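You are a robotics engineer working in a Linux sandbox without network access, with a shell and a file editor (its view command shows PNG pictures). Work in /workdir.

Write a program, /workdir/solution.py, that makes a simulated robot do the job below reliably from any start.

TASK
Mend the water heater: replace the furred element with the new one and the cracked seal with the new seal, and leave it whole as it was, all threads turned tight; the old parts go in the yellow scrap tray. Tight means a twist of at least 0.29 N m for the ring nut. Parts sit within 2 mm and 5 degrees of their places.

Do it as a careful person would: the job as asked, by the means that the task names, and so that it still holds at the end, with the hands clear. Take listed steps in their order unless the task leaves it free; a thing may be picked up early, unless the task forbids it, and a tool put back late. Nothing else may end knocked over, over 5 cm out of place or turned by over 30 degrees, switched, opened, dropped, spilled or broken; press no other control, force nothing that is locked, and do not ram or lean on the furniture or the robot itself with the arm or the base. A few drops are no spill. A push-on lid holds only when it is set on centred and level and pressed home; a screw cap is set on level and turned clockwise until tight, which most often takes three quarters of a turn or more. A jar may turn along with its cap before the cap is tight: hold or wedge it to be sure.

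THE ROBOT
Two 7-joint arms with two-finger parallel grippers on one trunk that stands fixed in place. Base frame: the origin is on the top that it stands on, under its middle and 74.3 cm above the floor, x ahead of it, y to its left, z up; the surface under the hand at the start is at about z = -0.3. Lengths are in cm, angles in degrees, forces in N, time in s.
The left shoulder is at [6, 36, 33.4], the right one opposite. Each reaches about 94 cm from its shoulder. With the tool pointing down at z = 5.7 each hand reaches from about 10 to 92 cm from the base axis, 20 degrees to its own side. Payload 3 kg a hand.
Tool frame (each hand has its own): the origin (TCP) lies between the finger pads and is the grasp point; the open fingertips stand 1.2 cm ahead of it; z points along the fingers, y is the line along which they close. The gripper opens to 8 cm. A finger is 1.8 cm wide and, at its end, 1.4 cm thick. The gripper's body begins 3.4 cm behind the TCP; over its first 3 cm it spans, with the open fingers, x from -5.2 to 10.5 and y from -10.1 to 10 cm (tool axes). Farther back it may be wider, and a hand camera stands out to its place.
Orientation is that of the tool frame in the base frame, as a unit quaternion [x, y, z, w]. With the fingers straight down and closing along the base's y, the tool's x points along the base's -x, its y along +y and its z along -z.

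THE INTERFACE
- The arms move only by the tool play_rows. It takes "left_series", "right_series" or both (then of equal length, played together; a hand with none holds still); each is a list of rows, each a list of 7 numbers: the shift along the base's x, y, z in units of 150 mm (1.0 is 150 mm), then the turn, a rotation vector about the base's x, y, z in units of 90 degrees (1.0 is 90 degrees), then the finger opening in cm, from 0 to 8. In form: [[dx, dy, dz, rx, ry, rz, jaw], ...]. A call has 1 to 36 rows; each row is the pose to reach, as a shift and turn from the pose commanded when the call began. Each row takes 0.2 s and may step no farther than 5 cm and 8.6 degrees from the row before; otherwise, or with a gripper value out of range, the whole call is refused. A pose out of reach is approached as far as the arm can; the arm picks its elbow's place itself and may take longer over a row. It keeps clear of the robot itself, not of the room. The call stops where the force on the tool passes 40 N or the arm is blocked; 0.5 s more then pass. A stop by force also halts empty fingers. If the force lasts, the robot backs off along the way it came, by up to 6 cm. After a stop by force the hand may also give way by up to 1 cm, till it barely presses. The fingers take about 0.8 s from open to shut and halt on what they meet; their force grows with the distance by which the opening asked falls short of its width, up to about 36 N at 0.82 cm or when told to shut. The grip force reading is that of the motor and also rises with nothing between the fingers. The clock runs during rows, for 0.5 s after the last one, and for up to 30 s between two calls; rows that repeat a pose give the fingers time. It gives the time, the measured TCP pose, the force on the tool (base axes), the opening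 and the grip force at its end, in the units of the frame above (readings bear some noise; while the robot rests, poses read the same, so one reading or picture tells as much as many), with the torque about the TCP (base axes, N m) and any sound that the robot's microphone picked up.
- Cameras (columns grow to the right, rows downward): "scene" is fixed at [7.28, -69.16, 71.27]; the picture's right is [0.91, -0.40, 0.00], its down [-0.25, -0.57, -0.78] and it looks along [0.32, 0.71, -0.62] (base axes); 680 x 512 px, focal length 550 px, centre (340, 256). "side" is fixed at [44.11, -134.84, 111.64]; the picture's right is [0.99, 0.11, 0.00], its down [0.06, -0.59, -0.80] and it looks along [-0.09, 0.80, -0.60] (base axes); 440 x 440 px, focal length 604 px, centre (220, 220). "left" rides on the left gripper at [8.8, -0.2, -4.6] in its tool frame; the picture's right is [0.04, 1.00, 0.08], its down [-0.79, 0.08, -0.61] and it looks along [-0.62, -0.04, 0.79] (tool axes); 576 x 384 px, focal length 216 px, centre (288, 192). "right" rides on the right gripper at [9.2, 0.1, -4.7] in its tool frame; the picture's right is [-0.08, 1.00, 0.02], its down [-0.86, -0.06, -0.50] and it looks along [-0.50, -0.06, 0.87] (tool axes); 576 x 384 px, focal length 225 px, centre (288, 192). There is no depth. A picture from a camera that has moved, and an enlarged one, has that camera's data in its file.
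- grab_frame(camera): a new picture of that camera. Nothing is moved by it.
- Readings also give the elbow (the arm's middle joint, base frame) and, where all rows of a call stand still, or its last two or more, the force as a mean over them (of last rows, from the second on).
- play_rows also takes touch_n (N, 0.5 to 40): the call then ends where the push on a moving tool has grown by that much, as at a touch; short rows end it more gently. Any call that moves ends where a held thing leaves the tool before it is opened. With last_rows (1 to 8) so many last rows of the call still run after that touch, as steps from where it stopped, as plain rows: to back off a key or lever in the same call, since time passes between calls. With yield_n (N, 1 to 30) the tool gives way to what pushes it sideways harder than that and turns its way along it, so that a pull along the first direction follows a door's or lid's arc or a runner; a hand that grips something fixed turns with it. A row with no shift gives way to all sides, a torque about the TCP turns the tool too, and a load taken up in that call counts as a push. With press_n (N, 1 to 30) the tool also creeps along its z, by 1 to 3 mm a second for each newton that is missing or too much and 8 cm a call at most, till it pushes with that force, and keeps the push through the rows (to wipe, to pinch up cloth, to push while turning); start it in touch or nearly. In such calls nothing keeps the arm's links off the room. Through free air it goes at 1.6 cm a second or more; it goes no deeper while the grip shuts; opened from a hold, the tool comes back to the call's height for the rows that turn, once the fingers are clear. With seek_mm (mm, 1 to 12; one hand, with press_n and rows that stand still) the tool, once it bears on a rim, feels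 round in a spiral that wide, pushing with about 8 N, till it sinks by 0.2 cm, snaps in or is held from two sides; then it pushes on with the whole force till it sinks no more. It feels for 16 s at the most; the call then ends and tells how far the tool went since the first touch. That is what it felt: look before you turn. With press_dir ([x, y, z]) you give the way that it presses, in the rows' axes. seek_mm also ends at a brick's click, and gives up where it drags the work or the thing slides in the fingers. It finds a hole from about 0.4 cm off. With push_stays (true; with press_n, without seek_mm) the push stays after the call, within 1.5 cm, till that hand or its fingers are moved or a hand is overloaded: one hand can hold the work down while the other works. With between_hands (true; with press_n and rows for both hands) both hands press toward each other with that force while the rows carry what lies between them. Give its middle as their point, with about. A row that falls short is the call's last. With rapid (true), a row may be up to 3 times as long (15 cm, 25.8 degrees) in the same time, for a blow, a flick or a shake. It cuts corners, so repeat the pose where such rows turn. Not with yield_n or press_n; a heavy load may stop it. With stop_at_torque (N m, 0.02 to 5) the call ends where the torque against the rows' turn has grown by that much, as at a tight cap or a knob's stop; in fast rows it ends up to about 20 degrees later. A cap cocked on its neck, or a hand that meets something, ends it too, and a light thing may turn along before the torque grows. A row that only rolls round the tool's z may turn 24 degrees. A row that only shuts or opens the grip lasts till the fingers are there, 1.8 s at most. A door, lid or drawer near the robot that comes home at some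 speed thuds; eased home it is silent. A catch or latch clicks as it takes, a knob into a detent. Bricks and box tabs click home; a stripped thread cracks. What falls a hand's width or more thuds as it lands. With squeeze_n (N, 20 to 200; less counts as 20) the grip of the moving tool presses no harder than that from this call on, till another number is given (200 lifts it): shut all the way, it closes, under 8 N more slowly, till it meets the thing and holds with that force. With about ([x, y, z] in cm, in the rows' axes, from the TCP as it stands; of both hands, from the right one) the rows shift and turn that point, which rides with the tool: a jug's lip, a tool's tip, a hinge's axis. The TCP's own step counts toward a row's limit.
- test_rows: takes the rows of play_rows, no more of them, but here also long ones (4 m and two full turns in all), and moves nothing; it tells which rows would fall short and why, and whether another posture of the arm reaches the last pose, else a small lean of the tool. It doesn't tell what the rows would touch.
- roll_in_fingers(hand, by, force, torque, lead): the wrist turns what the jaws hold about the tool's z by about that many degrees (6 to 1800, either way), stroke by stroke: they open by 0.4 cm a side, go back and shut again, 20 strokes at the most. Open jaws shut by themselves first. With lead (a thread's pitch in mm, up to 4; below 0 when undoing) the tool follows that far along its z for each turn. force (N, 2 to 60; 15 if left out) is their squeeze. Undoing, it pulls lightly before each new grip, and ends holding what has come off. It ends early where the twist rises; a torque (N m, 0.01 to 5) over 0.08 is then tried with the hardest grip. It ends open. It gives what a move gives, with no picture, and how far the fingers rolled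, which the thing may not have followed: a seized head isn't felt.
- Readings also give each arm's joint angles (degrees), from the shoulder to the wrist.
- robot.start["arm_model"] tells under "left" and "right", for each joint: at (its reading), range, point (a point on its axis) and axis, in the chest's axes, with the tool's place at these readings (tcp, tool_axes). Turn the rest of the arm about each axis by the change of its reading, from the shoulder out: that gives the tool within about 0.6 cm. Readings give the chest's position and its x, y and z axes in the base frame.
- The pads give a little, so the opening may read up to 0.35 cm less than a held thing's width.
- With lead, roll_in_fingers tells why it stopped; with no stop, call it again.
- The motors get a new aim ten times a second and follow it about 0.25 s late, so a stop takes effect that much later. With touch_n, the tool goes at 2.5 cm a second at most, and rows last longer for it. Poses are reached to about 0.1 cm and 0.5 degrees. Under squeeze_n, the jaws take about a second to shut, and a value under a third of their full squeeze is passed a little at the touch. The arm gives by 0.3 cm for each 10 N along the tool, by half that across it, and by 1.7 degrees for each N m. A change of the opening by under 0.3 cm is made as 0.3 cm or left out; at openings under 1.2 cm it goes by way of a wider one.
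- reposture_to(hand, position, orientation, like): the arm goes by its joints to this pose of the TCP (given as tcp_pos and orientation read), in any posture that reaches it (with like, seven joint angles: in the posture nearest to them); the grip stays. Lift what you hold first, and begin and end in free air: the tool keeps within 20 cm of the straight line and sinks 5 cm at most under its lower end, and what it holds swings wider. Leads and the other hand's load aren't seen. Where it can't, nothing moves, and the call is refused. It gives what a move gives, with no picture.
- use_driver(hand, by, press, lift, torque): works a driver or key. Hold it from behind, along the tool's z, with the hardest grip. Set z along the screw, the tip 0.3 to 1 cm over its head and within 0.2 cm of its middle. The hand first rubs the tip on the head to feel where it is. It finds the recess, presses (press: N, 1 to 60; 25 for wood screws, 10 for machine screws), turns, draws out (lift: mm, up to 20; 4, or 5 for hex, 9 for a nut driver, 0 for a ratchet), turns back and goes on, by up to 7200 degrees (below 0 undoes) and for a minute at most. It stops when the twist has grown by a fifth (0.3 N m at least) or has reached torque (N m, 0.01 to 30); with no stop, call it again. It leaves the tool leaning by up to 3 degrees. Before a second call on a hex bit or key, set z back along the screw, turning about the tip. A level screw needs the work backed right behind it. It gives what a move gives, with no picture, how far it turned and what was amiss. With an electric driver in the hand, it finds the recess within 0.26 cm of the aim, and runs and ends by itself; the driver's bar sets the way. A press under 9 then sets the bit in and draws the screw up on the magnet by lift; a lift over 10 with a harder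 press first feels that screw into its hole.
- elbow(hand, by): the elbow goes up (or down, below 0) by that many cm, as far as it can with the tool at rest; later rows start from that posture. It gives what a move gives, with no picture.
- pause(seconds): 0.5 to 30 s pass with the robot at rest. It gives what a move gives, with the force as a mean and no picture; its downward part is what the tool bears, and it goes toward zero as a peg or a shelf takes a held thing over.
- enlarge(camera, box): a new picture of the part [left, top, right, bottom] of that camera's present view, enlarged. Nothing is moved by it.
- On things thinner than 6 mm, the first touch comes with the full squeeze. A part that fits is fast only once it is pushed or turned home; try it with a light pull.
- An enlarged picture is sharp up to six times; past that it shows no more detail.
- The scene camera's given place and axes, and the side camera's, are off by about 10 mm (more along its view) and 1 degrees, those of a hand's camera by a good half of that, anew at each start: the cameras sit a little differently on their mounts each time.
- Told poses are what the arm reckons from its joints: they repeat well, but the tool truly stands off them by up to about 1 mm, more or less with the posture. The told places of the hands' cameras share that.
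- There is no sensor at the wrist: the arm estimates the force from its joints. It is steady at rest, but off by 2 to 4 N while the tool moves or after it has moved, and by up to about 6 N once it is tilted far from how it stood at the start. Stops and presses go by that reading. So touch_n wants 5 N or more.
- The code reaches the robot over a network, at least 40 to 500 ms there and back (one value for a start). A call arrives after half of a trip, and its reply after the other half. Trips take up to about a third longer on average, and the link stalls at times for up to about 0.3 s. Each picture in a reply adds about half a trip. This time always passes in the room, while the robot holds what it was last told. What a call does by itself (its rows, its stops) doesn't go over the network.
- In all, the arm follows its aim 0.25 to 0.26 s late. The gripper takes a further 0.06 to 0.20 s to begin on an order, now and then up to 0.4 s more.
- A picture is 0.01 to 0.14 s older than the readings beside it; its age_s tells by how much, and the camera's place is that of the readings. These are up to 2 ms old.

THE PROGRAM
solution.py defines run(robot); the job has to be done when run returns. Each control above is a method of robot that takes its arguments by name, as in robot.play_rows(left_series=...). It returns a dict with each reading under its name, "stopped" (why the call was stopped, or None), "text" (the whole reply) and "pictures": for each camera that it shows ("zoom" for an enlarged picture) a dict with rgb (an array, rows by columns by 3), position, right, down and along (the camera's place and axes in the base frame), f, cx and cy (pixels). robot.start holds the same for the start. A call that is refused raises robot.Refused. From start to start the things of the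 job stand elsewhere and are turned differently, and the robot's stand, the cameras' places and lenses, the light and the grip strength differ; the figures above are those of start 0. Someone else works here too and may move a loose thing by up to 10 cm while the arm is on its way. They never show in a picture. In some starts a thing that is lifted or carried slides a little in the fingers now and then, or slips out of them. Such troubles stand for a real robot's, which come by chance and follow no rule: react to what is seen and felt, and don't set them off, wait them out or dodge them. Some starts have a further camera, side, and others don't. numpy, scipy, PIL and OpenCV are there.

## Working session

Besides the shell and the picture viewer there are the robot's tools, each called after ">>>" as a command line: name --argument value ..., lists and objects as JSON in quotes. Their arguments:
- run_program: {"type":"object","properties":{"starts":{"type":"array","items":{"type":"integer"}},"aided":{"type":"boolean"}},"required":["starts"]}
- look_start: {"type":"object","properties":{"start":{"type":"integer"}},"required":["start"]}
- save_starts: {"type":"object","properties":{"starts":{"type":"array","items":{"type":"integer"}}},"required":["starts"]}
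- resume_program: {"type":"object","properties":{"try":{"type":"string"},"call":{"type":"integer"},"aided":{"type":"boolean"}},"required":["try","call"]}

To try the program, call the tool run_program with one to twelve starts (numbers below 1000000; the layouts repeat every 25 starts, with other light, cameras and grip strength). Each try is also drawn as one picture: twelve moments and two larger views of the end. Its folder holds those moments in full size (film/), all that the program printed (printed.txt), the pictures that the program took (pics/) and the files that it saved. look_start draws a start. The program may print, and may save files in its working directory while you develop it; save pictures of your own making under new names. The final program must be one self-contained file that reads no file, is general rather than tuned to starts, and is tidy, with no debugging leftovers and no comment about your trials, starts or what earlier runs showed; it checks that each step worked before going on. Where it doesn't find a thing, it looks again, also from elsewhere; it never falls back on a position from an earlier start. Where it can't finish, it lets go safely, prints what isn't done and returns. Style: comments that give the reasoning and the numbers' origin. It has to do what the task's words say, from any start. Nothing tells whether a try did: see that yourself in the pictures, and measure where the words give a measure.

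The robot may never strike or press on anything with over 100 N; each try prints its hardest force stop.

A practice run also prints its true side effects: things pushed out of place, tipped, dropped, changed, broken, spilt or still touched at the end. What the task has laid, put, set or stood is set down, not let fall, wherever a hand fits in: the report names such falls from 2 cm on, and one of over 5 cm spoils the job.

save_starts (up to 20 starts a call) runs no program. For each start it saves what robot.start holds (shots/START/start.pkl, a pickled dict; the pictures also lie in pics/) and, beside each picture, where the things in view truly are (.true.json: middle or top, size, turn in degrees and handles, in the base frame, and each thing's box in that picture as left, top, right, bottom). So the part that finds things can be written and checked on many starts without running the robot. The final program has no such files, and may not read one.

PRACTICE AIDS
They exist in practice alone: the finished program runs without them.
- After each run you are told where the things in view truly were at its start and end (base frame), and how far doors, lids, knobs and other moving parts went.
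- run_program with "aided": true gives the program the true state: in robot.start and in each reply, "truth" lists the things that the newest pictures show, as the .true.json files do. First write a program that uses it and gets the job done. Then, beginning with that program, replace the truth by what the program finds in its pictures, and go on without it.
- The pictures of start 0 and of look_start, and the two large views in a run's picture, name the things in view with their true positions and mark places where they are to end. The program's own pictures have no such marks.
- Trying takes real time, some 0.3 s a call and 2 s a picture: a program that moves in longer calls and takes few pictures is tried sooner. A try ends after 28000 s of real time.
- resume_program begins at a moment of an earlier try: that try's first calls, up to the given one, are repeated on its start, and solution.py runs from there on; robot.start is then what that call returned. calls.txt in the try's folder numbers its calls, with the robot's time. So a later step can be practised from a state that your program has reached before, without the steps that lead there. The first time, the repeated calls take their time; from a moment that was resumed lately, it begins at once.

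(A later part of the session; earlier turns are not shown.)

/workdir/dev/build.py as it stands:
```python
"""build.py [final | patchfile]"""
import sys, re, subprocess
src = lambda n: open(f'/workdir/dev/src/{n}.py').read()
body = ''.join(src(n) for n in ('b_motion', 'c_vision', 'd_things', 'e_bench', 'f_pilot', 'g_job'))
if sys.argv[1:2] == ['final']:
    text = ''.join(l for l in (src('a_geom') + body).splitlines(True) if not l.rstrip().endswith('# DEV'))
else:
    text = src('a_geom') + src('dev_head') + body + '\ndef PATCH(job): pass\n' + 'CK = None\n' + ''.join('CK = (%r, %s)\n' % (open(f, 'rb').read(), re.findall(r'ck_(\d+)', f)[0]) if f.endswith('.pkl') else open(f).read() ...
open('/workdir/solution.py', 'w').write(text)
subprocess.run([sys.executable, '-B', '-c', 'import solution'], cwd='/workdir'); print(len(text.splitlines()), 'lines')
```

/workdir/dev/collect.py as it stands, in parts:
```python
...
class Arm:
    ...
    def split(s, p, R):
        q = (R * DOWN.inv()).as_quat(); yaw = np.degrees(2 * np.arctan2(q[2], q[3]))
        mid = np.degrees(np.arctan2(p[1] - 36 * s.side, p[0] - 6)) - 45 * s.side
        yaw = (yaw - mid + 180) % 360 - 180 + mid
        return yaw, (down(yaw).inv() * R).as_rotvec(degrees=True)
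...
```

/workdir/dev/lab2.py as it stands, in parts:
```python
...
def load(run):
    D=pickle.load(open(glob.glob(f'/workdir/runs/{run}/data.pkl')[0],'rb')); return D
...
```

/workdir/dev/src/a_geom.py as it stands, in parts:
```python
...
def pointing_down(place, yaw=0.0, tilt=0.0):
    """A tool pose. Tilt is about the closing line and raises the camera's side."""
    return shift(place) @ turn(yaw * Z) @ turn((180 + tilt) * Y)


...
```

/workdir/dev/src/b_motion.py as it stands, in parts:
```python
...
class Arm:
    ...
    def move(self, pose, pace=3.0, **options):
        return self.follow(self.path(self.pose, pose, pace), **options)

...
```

>>> run_program --starts '[126,128,131,134,138,143,144,146,130,132,133,135]' --aided true

```text
start 126: the program ran to its end; ended at 290 s after 148 calls; force stops 0; side effects: none; picture: runs/058_start126/film.png
truly, at the start (base frame, cm): new seal middle [13.5, -6.8, 0.4], turned 48.0 degrees; new element middle [20.0, -21.5, 6.2], turned 8.0 degrees; ring nut middle [36.1, 6.6, 12.5], turned -93.0 degrees; furred element middle [36.1, 6.6, 10.9], turned -93.0 degrees; yellow scrap tray top [27.0, 28.3, 0.3], turned -78.0 degrees; leaflet middle [57.2, 28.9, 13.2], turned -96.0 degrees; yellow scrap tray middle [27.0, 28.3, 1.5], turned -78.0 degrees; element stand middle [39.5, -20.6, 4.7], turned -76.0 degrees
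truly, at the end (base frame, cm): new seal middle [13.5, -6.8, 0.4], turned 48.0 degrees; new element middle [20.0, -21.5, 6.2], turned 8.0 degrees; ring nut middle [21.1, 3.5, 1.6], turned -151.0 degrees; furred element middle [31.5, 31.3, 6.7], turned -79.0 degrees; cracked seal middle [27.8, 24.2, 0.8], turned -99.0 degrees; yellow scrap tray top [27.0, 28.3, 0.3], turned -78.0 degrees; yellow scrap tray middle [27.0, 28.3, 1.5], turned -78.0 degrees; leaflet middle [57.2, 28.9, 13.2], turned -96.0 degrees
Trying again to put the cracked seal in the tray: the cracked seal has slid in the fingers.
Stopped: there is no place to set the cracked seal down. Not done: put the cracked seal in the tray; fit the new seal; fit the new element; screw the 
[290 33] end

start 128: the program ran to its end; ended at 434 s after 213 calls; force stops 0; side effects: none; picture: runs/058_start128/film.png
truly, at the start (base frame, cm): new seal middle [21.0, -6.0, -0.3], turned 63.0 degrees; new element middle [24.8, -36.5, 5.0], turned -159.0 degrees; ring nut middle [32.3, -11.0, 10.6], turned -94.0 degrees; furred element middle [32.3, -11.0, 9.2], turned -94.0 degrees; yellow scrap tray top [22.6, 15.8, -0.4], turned -69.0 degrees; leaflet middle [59.4, 20.7, 12.6], turned -91.0 degrees; element stand middle [35.0, -27.1, 3.5], turned -41.0 degrees
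truly, at the end (base frame, cm): new seal middle [21.0, -6.0, -0.3], turned 63.0 degrees; new element middle [24.8, -36.5, 5.0], turned -159.0 degrees; ring nut middle [50.4, -13.9, 0.8], turned 131.0 degrees; furred element middle [19.1, 10.2, 5.4], turned -29.0 degrees; cracked seal middle [50.3, -29.0, -0.3], turned 8.0 degrees; yellow scrap tray top [22.6, 15.8, -0.4], turned -69.0 degrees; element stand middle [35.0, -27.1, 3.5], turned -41.0 degrees
Trying again to take the ring nut off: stopped in row 5 (left hand): the arm was blocked (forearm on something outside).
Trying again to put the cracked seal in the tray: stopped in row 12 (left hand): the arm was blocked (forearm on something outside).
Trying again to put the cracked seal in the tray: stopped in row 3 (left hand): the arm was blocked (forearm on something outside).
Trying again to put the cracked seal in the tray: stopped in row 3 (left hand): the arm was blocked (forearm on something outside).
Trying again to put the cracked seal in the tray: stopped in row 3 (left hand): the arm was blocked (forearm on something outside).
Trying again to put the cracked seal in the tray: stopped in row 3 (left hand): the arm was blocked (forearm on something outside).
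Trying again to put the cracked seal in the tray: stopped in row 3 (left hand): the arm was blocked (forearm on something outside).
Trying again to put the cracked seal in the tray: stopped in row 3 (left hand): the arm was blocked (forearm on something outside).
Trying again to put the cracked seal in the tray: stopped in row 3 (left hand): the arm was blocked (forearm on something outside).
Stopped: no attempt to put the cracked seal in the tray worked. Not done: put the cracked seal in the tray; fit the new seal; fit the new element; scr
[434 38] end

start 131: the program ran to its end; ended at 527 s after 271 calls; force stops 0; side effects: none; picture: runs/058_start131/film.png
truly, at the start (base frame, cm): new seal middle [21.3, -8.4, -0.2], turned 33.0 degrees; new element middle [19.6, -19.1, 5.3], turned -44.0 degrees; ring nut middle [35.1, -3.1, 11.0], turned -84.0 degrees; furred element middle [35.1, -3.1, 9.6], turned -84.0 degrees; yellow scrap tray top [17.5, 16.4, -0.2], turned -75.0 degrees; leaflet middle [56.7, 19.1, 12.6], turned -91.0 degrees; element stand middle [49.2, -13.2, 3.8], turned -128.0 degrees
truly, at the end (base frame, cm): new seal middle [35.1, -3.2, 11.1], turned -2.0 degrees; new element middle [35.0, -3.1, 9.6], turned 95.0 degrees; ring nut middle [35.1, 20.8, 0.9], turned -149.0 degrees; furred element middle [13.5, 13.2, 5.7], turned -56.0 degrees; cracked seal middle [21.6, 19.3, 0.3], turned 23.0 degrees; yellow scrap tray top [17.5, 16.4, -0.2], turned -75.0 degrees; leaflet middle [56.7, 19.1, 12.6], turned -91.0 degrees; yellow scrap tray middle [17.5, 16.4, 1.0], turned -75.0 degrees; element stand middle [49.2, -13.2, 3.8], turned -128.0 degrees
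Trying again to fit the new seal: stopped in row 10 (left hand): the arm was blocked.
Trying again to fit the new element: stopped in row 4 (left hand): the arm was blocked (forearm on something outside).
Trying again to screw the ring nut on tight: stopped in row 9 (left hand): the arm was blocked (forearm on something outside).
Trying again to screw the ring nut on tight: stopped in row 3 (left hand): the arm was blocked (forearm on something outside).
Trying again to screw the ring nut on tight: stopped in row 3 (left hand): the arm was blocked (forearm on something outside).
Trying again to screw the ring nut on tight: stopped in row 4 (left hand): the arm was blocked (forearm on something outside).
Trying again to screw the ring nut on tight: stopped in row 3 (left hand): the arm was blocked (forearm on something outside).
Trying again to screw the ring nut on tight: stopped in row 3 (left hand): the arm was blocked (forearm on something outside).
Trying again to screw the ring nut on tight: stopped in row 3 (left hand): the arm was blocked (forearm on something outside).
Trying again to screw the ring nut on tight: stopped in row 4 (left hand): the arm was blocked (forearm on something outside).
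Stopped: no attempt to screw the ring nut on tight worked. Not done: screw the ring nut on tight; see that the old parts are still in the tray.
[526 50] end

start 134: the program ran to its end; ended at 319 s after 179 calls; force stops 1, the hardest at 40 N; side effects: none; picture: runs/058_start134/film.png
truly, at the start (base frame, cm): new seal middle [54.7, -8.6, 0.2], turned 173.0 degrees; new element middle [48.5, -21.2, 2.0], turned -121.0 degrees; ring nut middle [31.3, -7.5, 12.2], turned -84.0 degrees; furred element middle [31.3, -7.5, 10.7], turned -84.0 degrees; yellow scrap tray top [15.7, 17.4, 0.1], turned -86.0 degrees; leaflet middle [49.8, 29.8, 12.9], turned -93.0 degrees; element stand middle [31.3, -25.8, 4.4], turned -83.0 degrees
truly, at the end (base frame, cm): new seal middle [55.0, -8.6, 0.2], turned 172.0 degrees; new element middle [48.5, -21.2, 2.0], turned -121.0 degrees; ring nut middle [52.2, -4.5, 1.9], turned -156.0 degrees; furred element middle [31.3, -7.5, 10.7], turned -84.0 degrees; cracked seal middle [31.3, -7.5, 12.3], turned -84.0 degrees; yellow scrap tray top [15.7, 17.4, 0.1], turned -86.0 degrees; element stand middle [31.3, -25.8, 4.4], turned -83.0 degrees; leaflet middle [49.8, 29.8, 12.9], turned -93.0 degrees
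Trying again to take the ring nut off: the ring nut caught on something on the way down.
Trying again to take the ring nut off: the ring nut caught on something on the way down.
Trying again to take the ring nut off: the hand met too much force.
Trying again to take the ring nut off: the ring nut caught on something on the way down.
Trying again to take the ring nut off: the ring nut caught on something on the way down.
Trying again to take the ring nut off: the ring nut caught on something on the way down.
Trying again to take the ring nut off: the ring nut caught on something on the way down.
Trying again to take the ring nut off: the ring nut caught on something on the way down.
Stopped: no attempt to take the ring nut off worked. Not done: take the ring nut off; put the furred element in the tray; put the cracked seal in the 
[319 38] end

start 138: the program ran to its end; ended at 426 s after 227 calls; force stops 0; side effects: none; picture: runs/058_start138/film.png
truly, at the start (base frame, cm): new seal middle [19.1, -13.6, 0.2], turned 47.0 degrees; new element middle [17.9, -28.8, 5.9], turned -162.0 degrees; ring nut middle [33.4, -4.8, 12.0], turned -85.0 degrees; furred element middle [33.4, -4.8, 10.4], turned -85.0 degrees; yellow scrap tray top [21.8, 18.1, 0.1], turned -94.0 degrees; leaflet middle [52.2, 19.8, 14.0], turned -81.0 degrees; element stand middle [39.1, -21.0, 4.4], turned -3.0 degrees
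truly, at the end (base frame, cm): new seal middle [33.4, -4.8, 12.2], turned -89.0 degrees; new element middle [17.9, -28.8, 5.9], turned -162.0 degrees; ring nut middle [54.4, -13.8, 1.4], turned 148.0 degrees; furred element middle [27.0, 19.8, 6.3], turned -74.0 degrees; cracked seal middle [19.4, 18.3, 0.6], turned 24.0 degrees; yellow scrap tray top [21.8, 18.1, 0.1], turned -94.0 degrees; leaflet middle [52.2, 19.8, 14.0], turned -81.0 degrees
Trying again to fit the new seal: stopped in row 8 (left hand): the arm was blocked (forearm on something outside).
Trying again to fit the new element: stopped in row 21 (left hand): the arm was blocked (forearm on something outside).
Trying again to fit the new element: stopped in row 3 (left hand): the arm was blocked (forearm on something outside).
Trying again to fit the new element: stopped in row 3 (left hand): the arm was blocked (forearm on something outside).
Trying again to fit the new element: stopped in row 3 (left hand): the arm was blocked.
Trying again to fit the new element: stopped in row 3 (left hand): the arm was blocked (forearm on something outside).
Trying again to fit the new element: stopped in row 3 (left hand): the arm was blocked (forearm on something outside).
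Trying again to fit the new element: stopped in row 3 (left hand): the arm was blocked (forearm on something outside).
Trying again to fit the new element: stopped in row 3 (left hand): the arm was blocked (forearm on something outside).
Stopped: no attempt to fit the new element worked. Not done: fit the new element; screw the ring nut on tight; see that the old parts are still in the
[426 44] end

start 143: the program ran to its end; ended at 422 s after 190 calls; force stops 0; side effects: none; picture: runs/058_start143/film.png
truly, at the start (base frame, cm): new seal middle [17.6, -18.4, -0.1], turned 79.0 degrees; new element middle [47.5, 2.7, 5.5], turned -148.0 degrees; ring nut middle [36.1, 7.1, 11.5], turned -83.0 degrees; furred element middle [36.1, 7.1, 10.0], turned -83.0 degrees; yellow scrap tray top [30.0, 28.2, -0.2], turned -91.0 degrees; leaflet middle [60.4, 35.0, 13.3], turned -84.0 degrees; element stand middle [45.2, -8.5, 4.0], turned -126.0 degrees; yellow scrap tray middle [30.0, 28.2, 1.0], turned -91.0 degrees
truly, at the end (base frame, cm): new seal middle [11.5, -23.5, -0.1], turned 76.0 degrees; new element middle [47.5, 2.7, 5.5], turned -148.0 degrees; ring nut middle [21.1, 1.1, 1.0], turned 50.0 degrees; furred element middle [35.5, 30.4, 5.9], turned -71.0 degrees; cracked seal middle [24.5, 28.4, 0.3], turned -11.0 degrees; yellow scrap tray top [30.0, 28.2, -0.2], turned -91.0 degrees
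Trying again to fit the new seal: the new seal is not where it was.
Stopped: no hand can get at the new seal. Not done: fit the new seal; fit the new element; screw the ring nut on tight; see that the old parts are sti
[422 45] end

start 144: the program ran to its end; ended at 592 s after 308 calls; force stops 0; side effects: none; picture: runs/058_start144/film.png
truly, at the start (base frame, cm): new seal middle [16.0, -20.5, -0.1], turned 161.0 degrees; new element middle [43.6, -19.6, 1.7], turned -142.0 degrees; ring nut middle [26.8, -9.5, 11.9], turned -95.0 degrees; furred element middle [26.8, -9.5, 10.4], turned -95.0 degrees; yellow scrap tray top [24.6, 19.4, -0.2], turned -111.0 degrees; leaflet middle [50.9, 24.4, 12.9], turned -94.0 degrees; element stand middle [27.1, -30.6, 4.2], turned -18.0 degrees
truly, at the end (base frame, cm): new seal middle [26.9, -9.6, 12.1], turned 18.0 degrees; new element middle [43.6, -19.6, 1.7], turned -142.0 degrees; ring nut middle [50.9, -9.6, 1.1], turned 150.0 degrees; furred element middle [31.2, 21.3, 6.1], turned 11.0 degrees; cracked seal middle [23.1, 15.0, 0.3], turned -10.0 degrees; yellow scrap tray top [24.6, 19.3, -0.2], turned -111.0 degrees; leaflet middle [50.9, 24.4, 12.9], turned -94.0 degrees; yellow scrap tray middle [24.6, 19.3, 0.9], turned -111.0 degrees
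Trying again to take the ring nut off: stopped in row 10 (left hand): the arm was blocked.
Trying again to fit the new element: stopped in row 18 (left hand): the arm was blocked.
Trying again to fit the new element: stopped in row 3 (left hand): the arm was blocked (forearm on something outside).
Trying again to fit the new element: stopped in row 3 (left hand): the arm was blocked (forearm on something outside).
Trying again to fit the new element: stopped in row 3 (left hand): the arm was blocked (forearm on something outside).
Trying again to fit the new element: stopped in row 3 (left hand): the arm was blocked (forearm on something outside).
Trying again to fit the new element: stopped in row 3 (left hand): the arm was blocked (forearm on something outside).
Trying again to fit the new element: stopped in row 3 (left hand): the arm was blocked (forearm on something outside).
Trying again to fit the new element: stopped in row 3 (left hand): the arm was blocked (forearm on something outside).
Stopped: no attempt to fit the new element worked. Not done: fit the new element; screw the ring nut on tight; see that the old parts are still in the
[592 128] end

start 146: the program ran to its end; ended at 374 s after 174 calls; force stops 0; side effects: none; picture: runs/058_start146/film.png
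truly, at the start (base frame, cm): new seal middle [16.7, 4.2, 0.4], turned 32.0 degrees; new element middle [30.6, 12.1, 6.9], turned 15.0 degrees; ring nut middle [32.6, 4.9, 12.2], turned -94.0 degrees; furred element middle [32.6, 4.9, 10.6], turned -94.0 degrees; yellow scrap tray top [23.9, 27.5, 0.3], turned -102.0 degrees; leaflet middle [57.5, 22.8, 13.6], turned -99.0 degrees; element stand middle [41.2, -14.7, 4.6], turned -117.0 degrees
truly, at the end (base frame, cm): new seal middle [16.7, 4.2, 0.4], turned 32.0 degrees; new element middle [30.6, 12.1, 6.9], turned 15.0 degrees; ring nut middle [56.6, -10.2, 1.6], turned 151.0 degrees; furred element middle [27.6, 31.0, 6.5], turned -72.0 degrees; cracked seal middle [23.2, 23.1, 0.8], turned -112.0 degrees; yellow scrap tray top [23.9, 27.5, 0.3], turned -102.0 degrees; yellow scrap tray middle [23.9, 27.5, 1.4], turned -102.0 degrees; leaflet middle [57.5, 22.8, 13.6], turned -99.0 degrees
Trying again to fit the new seal: a pose was out of reach.
Trying again to fit the new seal: a pose was out of reach.
Trying again to fit the new seal: a pose was out of reach.
Trying again to fit the new seal: a pose was out of reach.
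Trying again to fit the new seal: a pose was out of reach.
Trying again to fit the new seal: a pose was out of reach.
Trying again to fit the new seal: a pose was out of reach.
Trying again to fit the new seal: a pose was out of reach.
Stopped: no attempt to fit the new seal worked. Not done: fit the new seal; fit the new element; screw the ring nut on tight; see that the old parts a
[373 31] end

start 130: the program ran to its end; ended at 611 s after 316 calls; force stops 0; side effects: none; picture: runs/058_start130/film.png
truly, at the start (base frame, cm): new seal middle [28.6, -18.9, 0.1], turned 101.0 degrees; new element middle [25.9, -32.5, 5.9], turned 44.0 degrees; ring nut middle [36.1, -3.3, 12.1], turned -96.0 degrees; furred element middle [36.1, -3.3, 10.6], turned -96.0 degrees; yellow scrap tray top [42.2, 15.4, 0.0], turned -98.0 degrees; leaflet middle [65.4, 22.4, 13.7], turned -100.0 degrees; yellow scrap tray middle [42.2, 15.4, 1.1], turned -98.0 degrees; element stand middle [49.3, -23.0, 4.4], turned -99.0 degrees
truly, at the end (base frame, cm): new seal middle [36.0, -3.3, 12.2], turned -164.0 degrees; new element middle [36.1, -3.2, 10.5], turned 83.0 degrees; ring nut middle [36.1, -3.3, 12.1], turned -21.0 degrees; furred element middle [37.4, 12.0, 6.3], turned -109.0 degrees; cracked seal middle [47.3, 18.7, 0.5], turned -110.0 degrees; yellow scrap tray top [42.2, 15.4, 0.0], turned -98.0 degrees
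Trying again to fit the new seal: the new seal is not where it was.
The heater is mended, and the old parts are in the tray.
[611 60] end

start 132: the program ran to its end; ended at 557 s after 287 calls; force stops 0; side effects: none; picture: runs/058_start132/film.png
truly, at the start (base frame, cm): new seal middle [24.4, -16.9, -0.3], turned -119.0 degrees; new element middle [44.0, -16.5, 5.4], turned 46.0 degrees; ring nut middle [29.3, -3.9, 11.5], turned -95.0 degrees; furred element middle [29.3, -3.9, 9.9], turned -95.0 degrees; yellow scrap tray top [29.2, 22.0, -0.4], turned -94.0 degrees; leaflet middle [51.7, 21.5, 11.5], turned -90.0 degrees; element stand middle [37.1, -27.1, 3.8], turned -45.0 degrees; yellow scrap tray middle [29.2, 22.0, 0.7], turned -94.0 degrees
truly, at the end (base frame, cm): new seal middle [29.3, -3.9, 11.5], turned -146.0 degrees; new element middle [29.2, -3.9, 9.9], turned 83.0 degrees; ring nut middle [29.3, -3.9, 11.4], turned -162.0 degrees; furred element middle [29.7, 27.0, 5.8], turned -73.0 degrees; cracked seal middle [29.1, 17.0, 0.1], turned -15.0 degrees; yellow scrap tray top [29.2, 22.0, -0.4], turned -94.0 degrees
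Trying again to put the cracked seal in the tray: the cracked seal is not to be seen in the fingers.
The heater is mended, and the old parts are in the tray.
[557 45] end

start 133: the program ran to its end; ended at 607 s after 321 calls; force stops 0; side effects: none; picture: runs/058_start133/film.png
truly, at the start (base frame, cm): new seal middle [29.1, -18.0, 0.5], turned 108.0 degrees; new element middle [18.9, -4.5, 5.9], turned 65.0 degrees; ring nut middle [32.2, 0.2, 11.8], turned -83.0 degrees; furred element middle [32.2, 0.2, 10.3], turned -83.0 degrees; yellow scrap tray top [24.2, 17.2, 0.4], turned -77.0 degrees; leaflet middle [52.0, 35.8, 12.8], turned -91.0 degrees; element stand middle [49.4, -16.6, 4.5], turned -75.0 degrees
truly, at the end (base frame, cm): new element middle [32.2, 0.2, 10.3], turned 97.0 degrees; ring nut middle [32.2, 0.2, 11.7], turned 131.0 degrees; furred element middle [19.9, 16.2, 6.4], turned -57.0 degrees; cracked seal middle [29.3, 22.1, 0.9], turned 3.0 degrees; yellow scrap tray top [24.2, 17.3, 0.4], turned -77.0 degrees
The heater is mended, and the old parts are in the tray.
[607 38] end

start 135: the program ran to its end; ended at 525 s after 267 calls; force stops 0; side effects: none; picture: runs/058_start135/film.png
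truly, at the start (base frame, cm): new seal middle [28.4, -7.9, -0.1], turned -59.0 degrees; new element middle [52.1, -12.6, 5.6], turned 171.0 degrees; ring nut middle [32.5, 6.6, 11.7], turned -87.0 degrees; furred element middle [32.5, 6.6, 10.1], turned -87.0 degrees; yellow scrap tray top [30.5, 28.7, -0.2], turned -90.0 degrees; leaflet middle [52.2, 44.5, 12.8], turned -86.0 degrees; yellow scrap tray middle [30.5, 28.7, 1.0], turned -90.0 degrees
truly, at the end (base frame, cm): new seal middle [32.5, 6.6, 11.7], turned -37.0 degrees; new element middle [32.5, 6.6, 10.1], turned -86.0 degrees; ring nut middle [32.5, 6.6, 11.6], turned 158.0 degrees; furred element middle [36.5, 28.7, 6.0], turned -91.0 degrees; cracked seal middle [27.7, 29.0, 0.3], turned -52.0 degrees; yellow scrap tray top [30.5, 28.7, -0.2], turned -90.0 degrees
The heater is mended, and the old parts are in the tray.
[525 37] end
```

```bash
cd /workdir && for s in 128 131 138 144; do echo "== $s"; grep -m4 -E "\] +[rl] .*blocked" runs/058_start$s/log.txt | cut -c1-200; done; ls runs/058_start128/film
```

```text
== 128
[85 19]       l [46.94, 32.94, 79.59] F [-7.4, 2.6, 0.0] T -0.02 gap 8.0 0.0 [ 24 -45 -12 117  -9  43   0] [] the arm was blocked (f  
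[365 33]       l [30.83, 7.02, 18.44] F [-0.6, -0.5, -1.3] T -0.22 gap 0.44 24.7 [-68  30 112 156 -41  44 -44] [] the arm was blocked (f  
[369 33]       l [30.83, 6.96, 19.52] F [-0.6, -0.1, -2.2] T -0.06 gap 0.44 24.9 [-69  32 114 155 -40  47 -44] [] the arm was blocked (f  
[371 34]       l [30.76, 7.08, 19.44] F [-0.1, -1.0, -1.7] T -0.11 gap 0.44 25.2 [-70  32 114 156 -41  47 -44] [] the arm was blocked (f  
== 131
[297 37]       l [47.13, 27.49, 71.57] F [-0.7, -1.3, -0.8] T 0.07 gap 8.0 0.1 [ 27 -43 -14 120  12  54 -27] [] the arm was blocked; t  
[401 48]       l [32.85, 15.4, 46.68] F [-2.3, -1.5, -0.2] T -0.03 gap 1.81 0.2 [-104   35  147  125   -4  100   45] [] the arm was blocked (f  
[458 49]       l [34.1, 11.15, 39.61] F [-1.6, -2.0, 0.1] T -0.08 gap 5.51 0.1 [-88  38 135 133 -14  85  55] [] the arm was blocked (f  
[466 49]       l [33.86, 12.02, 41.07] F [-2.2, -1.3, 0.3] T -0.06 gap 6.51 0.1 [-94  37 140 132 -10  87  52] [] the arm was blocked (f  
== 138
[288 36]       l [46.98, 29.98, 75.5] F [-1.0, 0.3, 2.6] T -0.04 gap 8.0 0.1 [ 24 -44 -12 119   6  48 -16] [] the arm was blocked (f  
[376 43]       l [34.36, 13.6, 44.51] F [-0.1, 1.1, -0.5] T 0.19 gap 1.76 0.1 [-94  36 142 126 -13  95  38] [] the arm was blocked (f  
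[383 44]       l [34.24, 13.63, 44.74] F [-0.5, 0.7, -1.1] T 0.11 gap 2.75 0.1 [-94  36 142 126 -13  96  39] [] the arm was blocked (f  
[389 44]       l [34.05, 13.61, 44.8] F [-0.4, 0.3, -1.0] T 0.11 gap 3.74 0.0 [-94  36 142 126 -13  96  40] [] the arm was blocked (f  
== 144
[80 22]       l [46.99, 26.0, 72.34] F [0.3, -0.7, 0.7] T 0.09 gap 8.0 0.0 [ 29 -43 -13 119  12  53 -26] [] the arm was blocked; t  
[544 128]       l [33.72, 7.83, 38.89] F [0.4, 1.3, 0.0] T -0.09 gap 1.75 0.0 [-78  35 134 131 -22  86  18] [] the arm was blocked; t  
[550 128]       l [33.66, 7.86, 38.89] F [0.5, 1.1, 0.0] T -0.09 gap 2.75 0.1 [-78  35 134 131 -22  86  18] [] the arm was blocked (f  
[556 128]       l [33.54, 7.9, 38.98] F [0.2, 1.4, -0.3] T 0.0 gap 3.75 0.1 [-78  35 134 131 -22  86  19] [] the arm was blocked (f  
00_0s.png
01_25s.png
02_50s.png
03_74s.png
04_104s.png
05_134s.png
06_160s.png
07_199s.png
08_250s.png
09_314s.png
10_367s.png
11_434s.png
```

View /workdir/runs/058_start138/film.png

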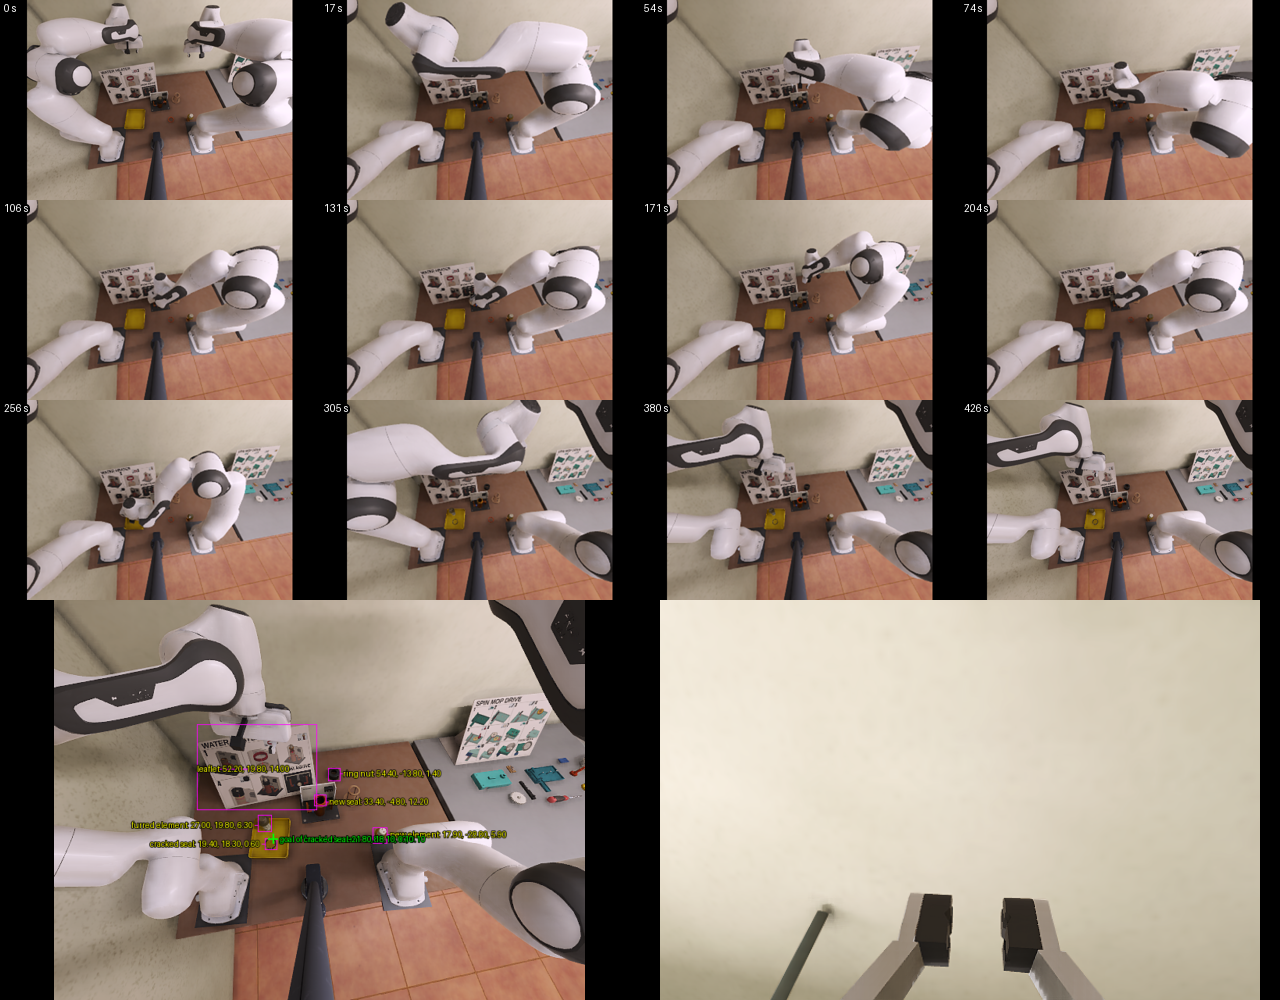

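```bash
cd /workdir && grep -B6 -A4 -m1 "blocked" runs/058_start128/log.txt | cut -c1-220; grep -B3 -A3 -m1 "blocked" runs/058_start144/log.txt | cut -c1-220; python3 - <<'EOF'
import pickle,glob,numpy as np
for f in sorted(glob.glob('shots/*/start.pkl'),key=lambda f:int(f.split('/')[1])):
    s=pickle.load(open(f,'rb')); print(f.split('/')[1], {k:np.round(v['position']).tolist() for k,v in s['pictures'].items() if k in('scene','side')}, s['left_tcp_pos'], s['right_tcp_pos'])
EOF
```

```text
[68 14]   find new seal 12 [(0.87, [21.0, -6.0, -1.0]), (0.77, [27.0, -34.0, -1.0]), (0.59, [67.0, 55.0, -0.0])]
[68 15]   saw#12 new seal  [20.97 -5.92 -0.78] lean 5.6 yaw 0.1 s 0.967 [0.85 0.76 0.79 0.89 0.77] ERR [-0.02  0.04 -0.04] tilt 0 dyaw 27.1
[68 17]   find new element 12 [(0.92, [25.0, -37.0, -1.0]), (0.62, [39.0, -5.0, -1.0]), (0.61, [49.0, 20.0, -1.0])]
[68 17]   saw#13 new element  [ 24.83 -36.65  -0.64] lean 0.5 yaw 0.0 s 0.967 [0.89 0.92 0.88 0.95 0.94] ERR [ 0.01 -0.1  -0.14] tilt 0 dyaw 69.0
[68 17] == take the ring nut off call 31
[76 17]   survey 1 []
[85 19]       l [46.94, 32.94, 79.59] F [-7.4, 2.6, 0.0] T -0.02 gap 8.0 0.0 [ 24 -45 -12 117  -9  43   0] [] the arm was blocked (f  
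Trying again to take the ring nut off: stopped in row 5 (left hand): the arm was blocked (forearm on something outside).
[91 19] == take the ring nut off call 39
[95 19]   survey 1 ['element stand', 'new seal', 'new element']
[98 19]   survey 2 ['element stand', 'new seal']
[61 20]   saw#14 new element  [ 16.67 -20.56  -0.73] lean 9.2 yaw -0.3 s 1.066 [0.46 0.59 0.41 0.72 0.74] ERR [-26.16  -0.37   3.56] tilt 85 dyaw 51.7
[61 20] == take the ring nut off call 32
[71 20]   survey 1 []
[80 22]       l [46.99, 26.0, 72.34] F [0.3, -0.7, 0.7] T 0.09 gap 8.0 0.0 [ 29 -43 -13 119  12  53 -26] [] the arm was blocked; t  
Trying again to take the ring nut off: stopped in row 10 (left hand): the arm was blocked.
[85 22] == take the ring nut off call 40
[89 22]   survey 1 ['element stand', 'new element']
0 {'scene': [7.0, -69.0, 71.0], 'side': [44.0, -135.0, 112.0]} [59.63, 24.75, 36.66] [61.69, -27.06, 38.03]
1 {'scene': [35.0, -76.0, 77.0], 'side': [-5.0, 10.0, 117.0]} [49.93, 33.11, 39.19] [57.29, -35.97, 38.98]
2 {'scene': [-12.0, -26.0, 86.0], 'side': [-45.0, -66.0, 140.0]} [40.88, 53.32, 36.7] [62.66, -2.58, 37.59]
3 {'scene': [22.0, -60.0, 88.0], 'side': [-8.0, -5.0, 104.0]} [58.98, 16.26, 39.22] [47.62, -28.43, 37.7]
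4 {'scene': [32.0, -74.0, 68.0], 'side': [-16.0, -38.0, 95.0]} [46.67, 33.06, 35.17] [49.45, -13.97, 34.89]
5 {'scene': [11.0, -75.0, 68.0], 'side': [-2.0, -2.0, 108.0]} [51.44, 15.2, 41.8] [55.51, -37.07, 39.64]
6 {'scene': [21.0, -62.0, 72.0], 'side': [-48.0, -61.0, 90.0]} [55.57, 19.82, 31.37] [49.41, -20.17, 37.12]
7 {'scene': [49.0, -53.0, 80.0], 'side': [2.0, 14.0, 101.0]} [52.99, 28.74, 41.17] [59.96, -18.81, 37.99]
8 {'scene': [-14.0, -27.0, 95.0], 'side': [49.0, -49.0, 88.0]} [58.34, 29.39, 39.54] [59.7, -21.15, 35.82]
9 {'scene': [-9.0, 1.0, 88.0], 'side': [16.0, -81.0, 70.0]} [48.26, 23.75, 34.3] [61.46, -33.37, 36.86]
10 {'scene': [27.0, -58.0, 64.0], 'side': [-1.0, 4.0, 105.0]} [51.1, 44.33, 39.49] [51.23, -3.66, 36.84]
11 {'scene': [10.0, -63.0, 76.0], 'side': [-8.0, -129.0, 110.0]} [51.46, 19.62, 29.93] [51.79, -29.6, 37.58]
12 {'scene': [1.0, -69.0, 63.0], 'side': [32.0, -140.0, 99.0]} [50.92, 18.73, 32.28] [52.09, -31.81, 30.65]
13 {'scene': [17.0, -92.0, 109.0], 'side': [-8.0, -5.0, 106.0]} [64.9, 21.64, 36.23] [46.81, -31.73, 36.61]
14 {'scene': [-9.0, -1.0, 88.0], 'side': [30.0, -53.0, 80.0]} [65.42, 23.16, 33.7] [52.35, -20.91, 39.07]
15 {'scene': [-1.0, 3.0, 106.0], 'side': [60.0, 16.0, 106.0]} [46.21, 30.7, 35.99] [51.29, -15.55, 30.3]
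16 {'scene': [16.0, -57.0, 66.0], 'side': [11.0, 10.0, 102.0]} [59.91, 33.52, 39.63] [59.59, -15.25, 37.49]
17 {'scene': [-31.0, -33.0, 75.0], 'side': [16.0, -91.0, 98.0]} [51.17, 21.91, 38.22] [61.28, -26.22, 34.79]
18 {'scene': [62.0, -51.0, 73.0], 'side': [-14.0, -38.0, 85.0]} [56.13, 37.54, 40.1] [64.37, -8.37, 31.26]
19 {'scene': [-26.0, -33.0, 82.0], 'side': [16.0, -81.0, 106.0]} [54.58, 9.47, 40.78] [43.59, -21.11, 36.46]
20 {'scene': [-10.0, 1.0, 88.0], 'side': [56.0, -81.0, 102.0]} [59.93, 24.64, 38.23] [61.45, -16.74, 32.55]
21 {'scene': [43.0, -94.0, 107.0], 'side': [-7.0, 16.0, 114.0]} [46.75, 47.57, 34.65] [57.32, -36.04, 34.68]
22 {'scene': [24.0, -63.0, 75.0], 'side': [-1.0, 14.0, 103.0]} [51.14, 26.0, 32.03] [53.75, -25.44, 31.75]
23 {'scene': [-41.0, -75.0, 137.0], 'side': [38.0, -57.0, 73.0]} [47.75, 32.74, 29.29] [55.31, -5.0, 37.78]
24 {'scene': [47.0, -45.0, 78.0], 'side': [7.0, 2.0, 104.0]} [41.76, 46.65, 35.53] [48.5, -2.42, 34.1]
25 {'scene': [3.0, -138.0, 103.0], 'side': [4.0, -12.0, 109.0]} [61.61, 33.07, 40.63] [59.46, -22.88, 30.65]
26 {'scene': [-42.0, -55.0, 119.0], 'side': [-11.0, 18.0, 112.0]} [52.16, 41.75, 33.08] [57.31, -36.0, 33.05]
27 {'scene': [-17.0, -27.0, 76.0], 'side': [-54.0, -70.0, 126.0]} [42.6, 40.91, 37.3] [53.91, 2.81, 32.72]
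28 {'scene': [12.0, -74.0, 73.0], 'side': [3.0, -2.0, 108.0]} [55.56, 6.89, 34.58] [56.32, -36.21, 34.95]
29 {'scene': [-27.0, -48.0, 80.0], 'side': [30.0, -66.0, 80.0]} [52.99, 38.97, 31.86] [45.94, -15.64, 36.38]
34 {'scene': [30.0, -74.0, 65.0], 'side': [-23.0, 11.0, 139.0]} [44.47, 19.42, 32.72] [53.38, -28.81, 34.26]
44 {'scene': [21.0, -60.0, 78.0], 'side': [-3.0, 19.0, 105.0]} [54.1, 18.88, 39.25] [45.24, -28.09, 36.62]
50 {'scene': [38.0, -65.0, 79.0], 'side': [-2.0, -12.0, 107.0]} [45.92, 26.23, 38.71] [58.43, -19.18, 31.95]
59 {'scene': [-10.0, -1.0, 88.0], 'side': [41.0, -58.0, 85.0]} [47.28, 20.39, 37.51] [56.86, -25.29, 31.65]
69 {'scene': [41.0, -70.0, 71.0], 'side': [-8.0, 12.0, 107.0]} [50.21, 15.16, 32.26] [58.88, -28.13, 33.25]
75 {'scene': [10.0, -73.0, 67.0], 'side': [5.0, -2.0, 111.0]} [62.99, 26.72, 39.15] [50.83, -22.61, 36.58]
84 {'scene': [30.0, -71.0, 70.0], 'side': [-10.0, 3.0, 107.0]} [54.96, 18.07, 37.75] [56.63, -20.73, 34.04]
94 {'scene': [-11.0, -30.0, 94.0], 'side': [30.0, -102.0, 143.0]} [51.1, 14.65, 34.14] [43.76, -20.96, 32.63]
100 {'scene': [33.0, -65.0, 76.0], 'side': [-2.0, -110.0, 58.0]} [49.95, 23.22, 39.26] [52.39, -25.91, 34.16]
109 {'scene': [-9.0, -0.0, 88.0], 'side': [46.0, -96.0, 100.0]} [51.45, 16.22, 39.66] [58.27, -28.24, 40.75]
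```

```bash
cd /workdir && sed -n 31,40p runs/058_start128/calls.txt; cat > /tmp/p.py <<'EOF'
def PATCH(job):
    def go():
        R=job.robot; print('Stopped', repr(R.start['text'][:10])); print(R.start['text'])
        ims=[R.grab_frame(camera=c)['pictures'][c]['rgb'] for c in ('scene','left','right')]
        r=job.pilot.arms[0]
        for yaw,tilt in ((100,-60),):
            r.move(pointing_down((45,-25,70),yaw,tilt)); ims.append(R.grab_frame(camera='right')['pictures']['right']['rgb'])
        ims=[cv2.resize(np.asarray(i),(600,420)) for i in ims]
        cv2.imwrite('m.png',np.vstack([np.hstack(ims[:2]),np.hstack(ims[2:])])[:,:,::-1])
    job.run=go
EOF
python3 dev/build.py /tmp/p.py runs/058_start128/ck_31.pkl
```

```text
31 74.5 s enlarge
32 76.0 s play_rows
33 76.2 s grab_frame
34 79.2 s play_rows
35 82.6 s play_rows
36 85.4 s play_rows
37 88.2 s pause
38 89.6 s play_rows
39 90.7 s play_rows
40 94.7 s play_rows
1571 lines
```

>>> resume_program --try "058_start128" --call 36 --aided true

```text
start 128: the program ran to its end; ended at 92 s after 7 calls; force stops 0; side effects: none; picture: runs/059_start128/film.png
truly, at the start (base frame, cm): new seal middle [21.0, -6.0, -0.3], turned 63.0 degrees; new element middle [24.8, -36.5, 5.0], turned -159.0 degrees; ring nut middle [32.3, -11.0, 10.6], turned -94.0 degrees; furred element middle [32.3, -11.0, 9.2], turned -94.0 degrees; yellow scrap tray top [22.6, 15.8, -0.4], turned -69.0 degrees; leaflet middle [59.4, 20.7, 12.6], turned -91.0 degrees; element stand middle [35.0, -27.1, 3.5], turned -41.0 degrees
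truly, at the end (base frame, cm): new seal middle [21.0, -6.0, -0.3], turned 63.0 degrees; new element middle [24.8, -36.5, 5.0], turned -159.0 degrees; ring nut middle [32.3, -11.0, 10.6], turned -94.0 degrees; furred element middle [32.3, -11.0, 9.2], turned -94.0 degrees; yellow scrap tray top [22.6, 15.8, -0.4], turned -69.0 degrees
Stopped 'time: 85.4'
[91 0] end
```

```bash
cd /workdir && head -c 1500 runs/059_start128/log.txt
```

```text
Stopped 'time: 85.4'
time: 85.4
left_tcp_pos: [46.96, 32.95, 79.58]
left_orientation: [0.093, 0.841, -0.056, 0.531]
left_force: [-7.4, 2.6, 0.0]
left_ft_torque: [-0.2, -0.32, -0.02]
left_finger_gap: 8.0
left_finger_force: 0.0
left_joint angles: [23.5, -45.2, -11.6, 117.2, -9.1, 42.7, 0.3]
left_elbow: [-8.69, 44.21, 61.39]
right_tcp_pos: [45.94, -35.97, 83.39]
right_orientation: [-0.002, 0.821, 0.001, 0.571]
right_force: [1.8, 0.1, 2.1]
right_ft_torque: [0.18, 0.2, -0.17]
right_finger_gap: 8.0
right_finger_force: 0.1
right_joint angles: [-14.7, -44.6, 7.4, 114.3, 16.6, 41.0, -11.1]
right_elbow: [-9.61, -30.8, 61.59]
left joints allow a turn about the tool's z of: [240.0, -150.0]
the left forearm leant on something, up to 72 N
chest position: [-0.0, 0.0, 33.39]
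chest axes: [[1.0, 0.0, 0.0], [0.0, 1.0, 0.0], [0.0, 0.0, 1.0]]
hardest press of base, trunk or arm so far: 43 N
stops so far: 1
stopped in row 5 (left hand): the arm was blocked (forearm on something outside); the commanded pose is now the measured one
[91 0] end
```

View /workdir/runs/059_start128/m.png

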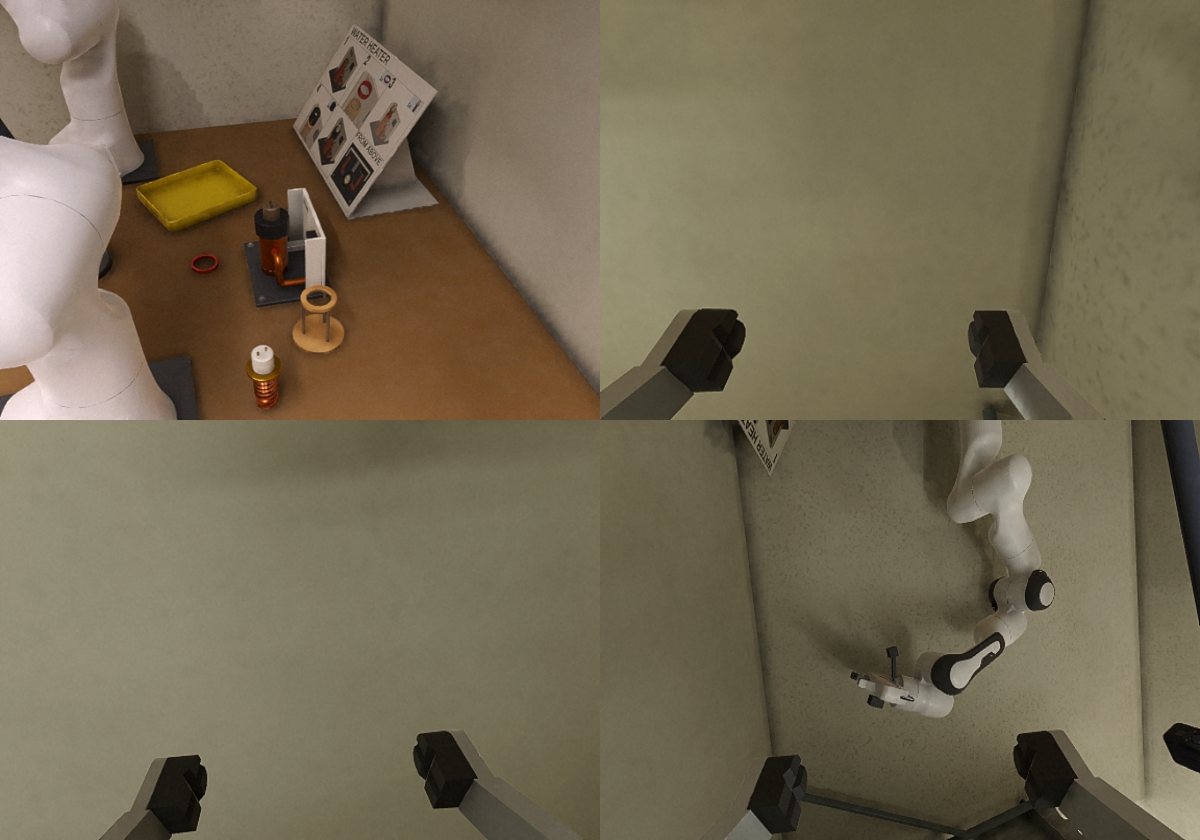

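```bash
cd /workdir && rm -f /tmp/m.png && python3 - <<'EOF'
import glob,cv2,numpy as np,re
best={}
for f in sorted(glob.glob('runs/*/film/00_0s.png')):
    n=int(re.findall(r'start(\d+)',f)[0]); best.setdefault(n%25,f)
print(len(best))
ims=[]
for k in range(25):
    im=cv2.resize(cv2.imread(best[k]),(340,256)) if k in best else np.zeros((256,340,3),np.uint8)
    cv2.putText(im,str(k),(5,25),0,0.9,(0,0,255),2); ims.append(im)
cv2.imwrite('/tmp/m.png',np.vstack([np.hstack(ims[i:i+5]) for i in range(0,25,5)]))
EOF
```

```text
25
```

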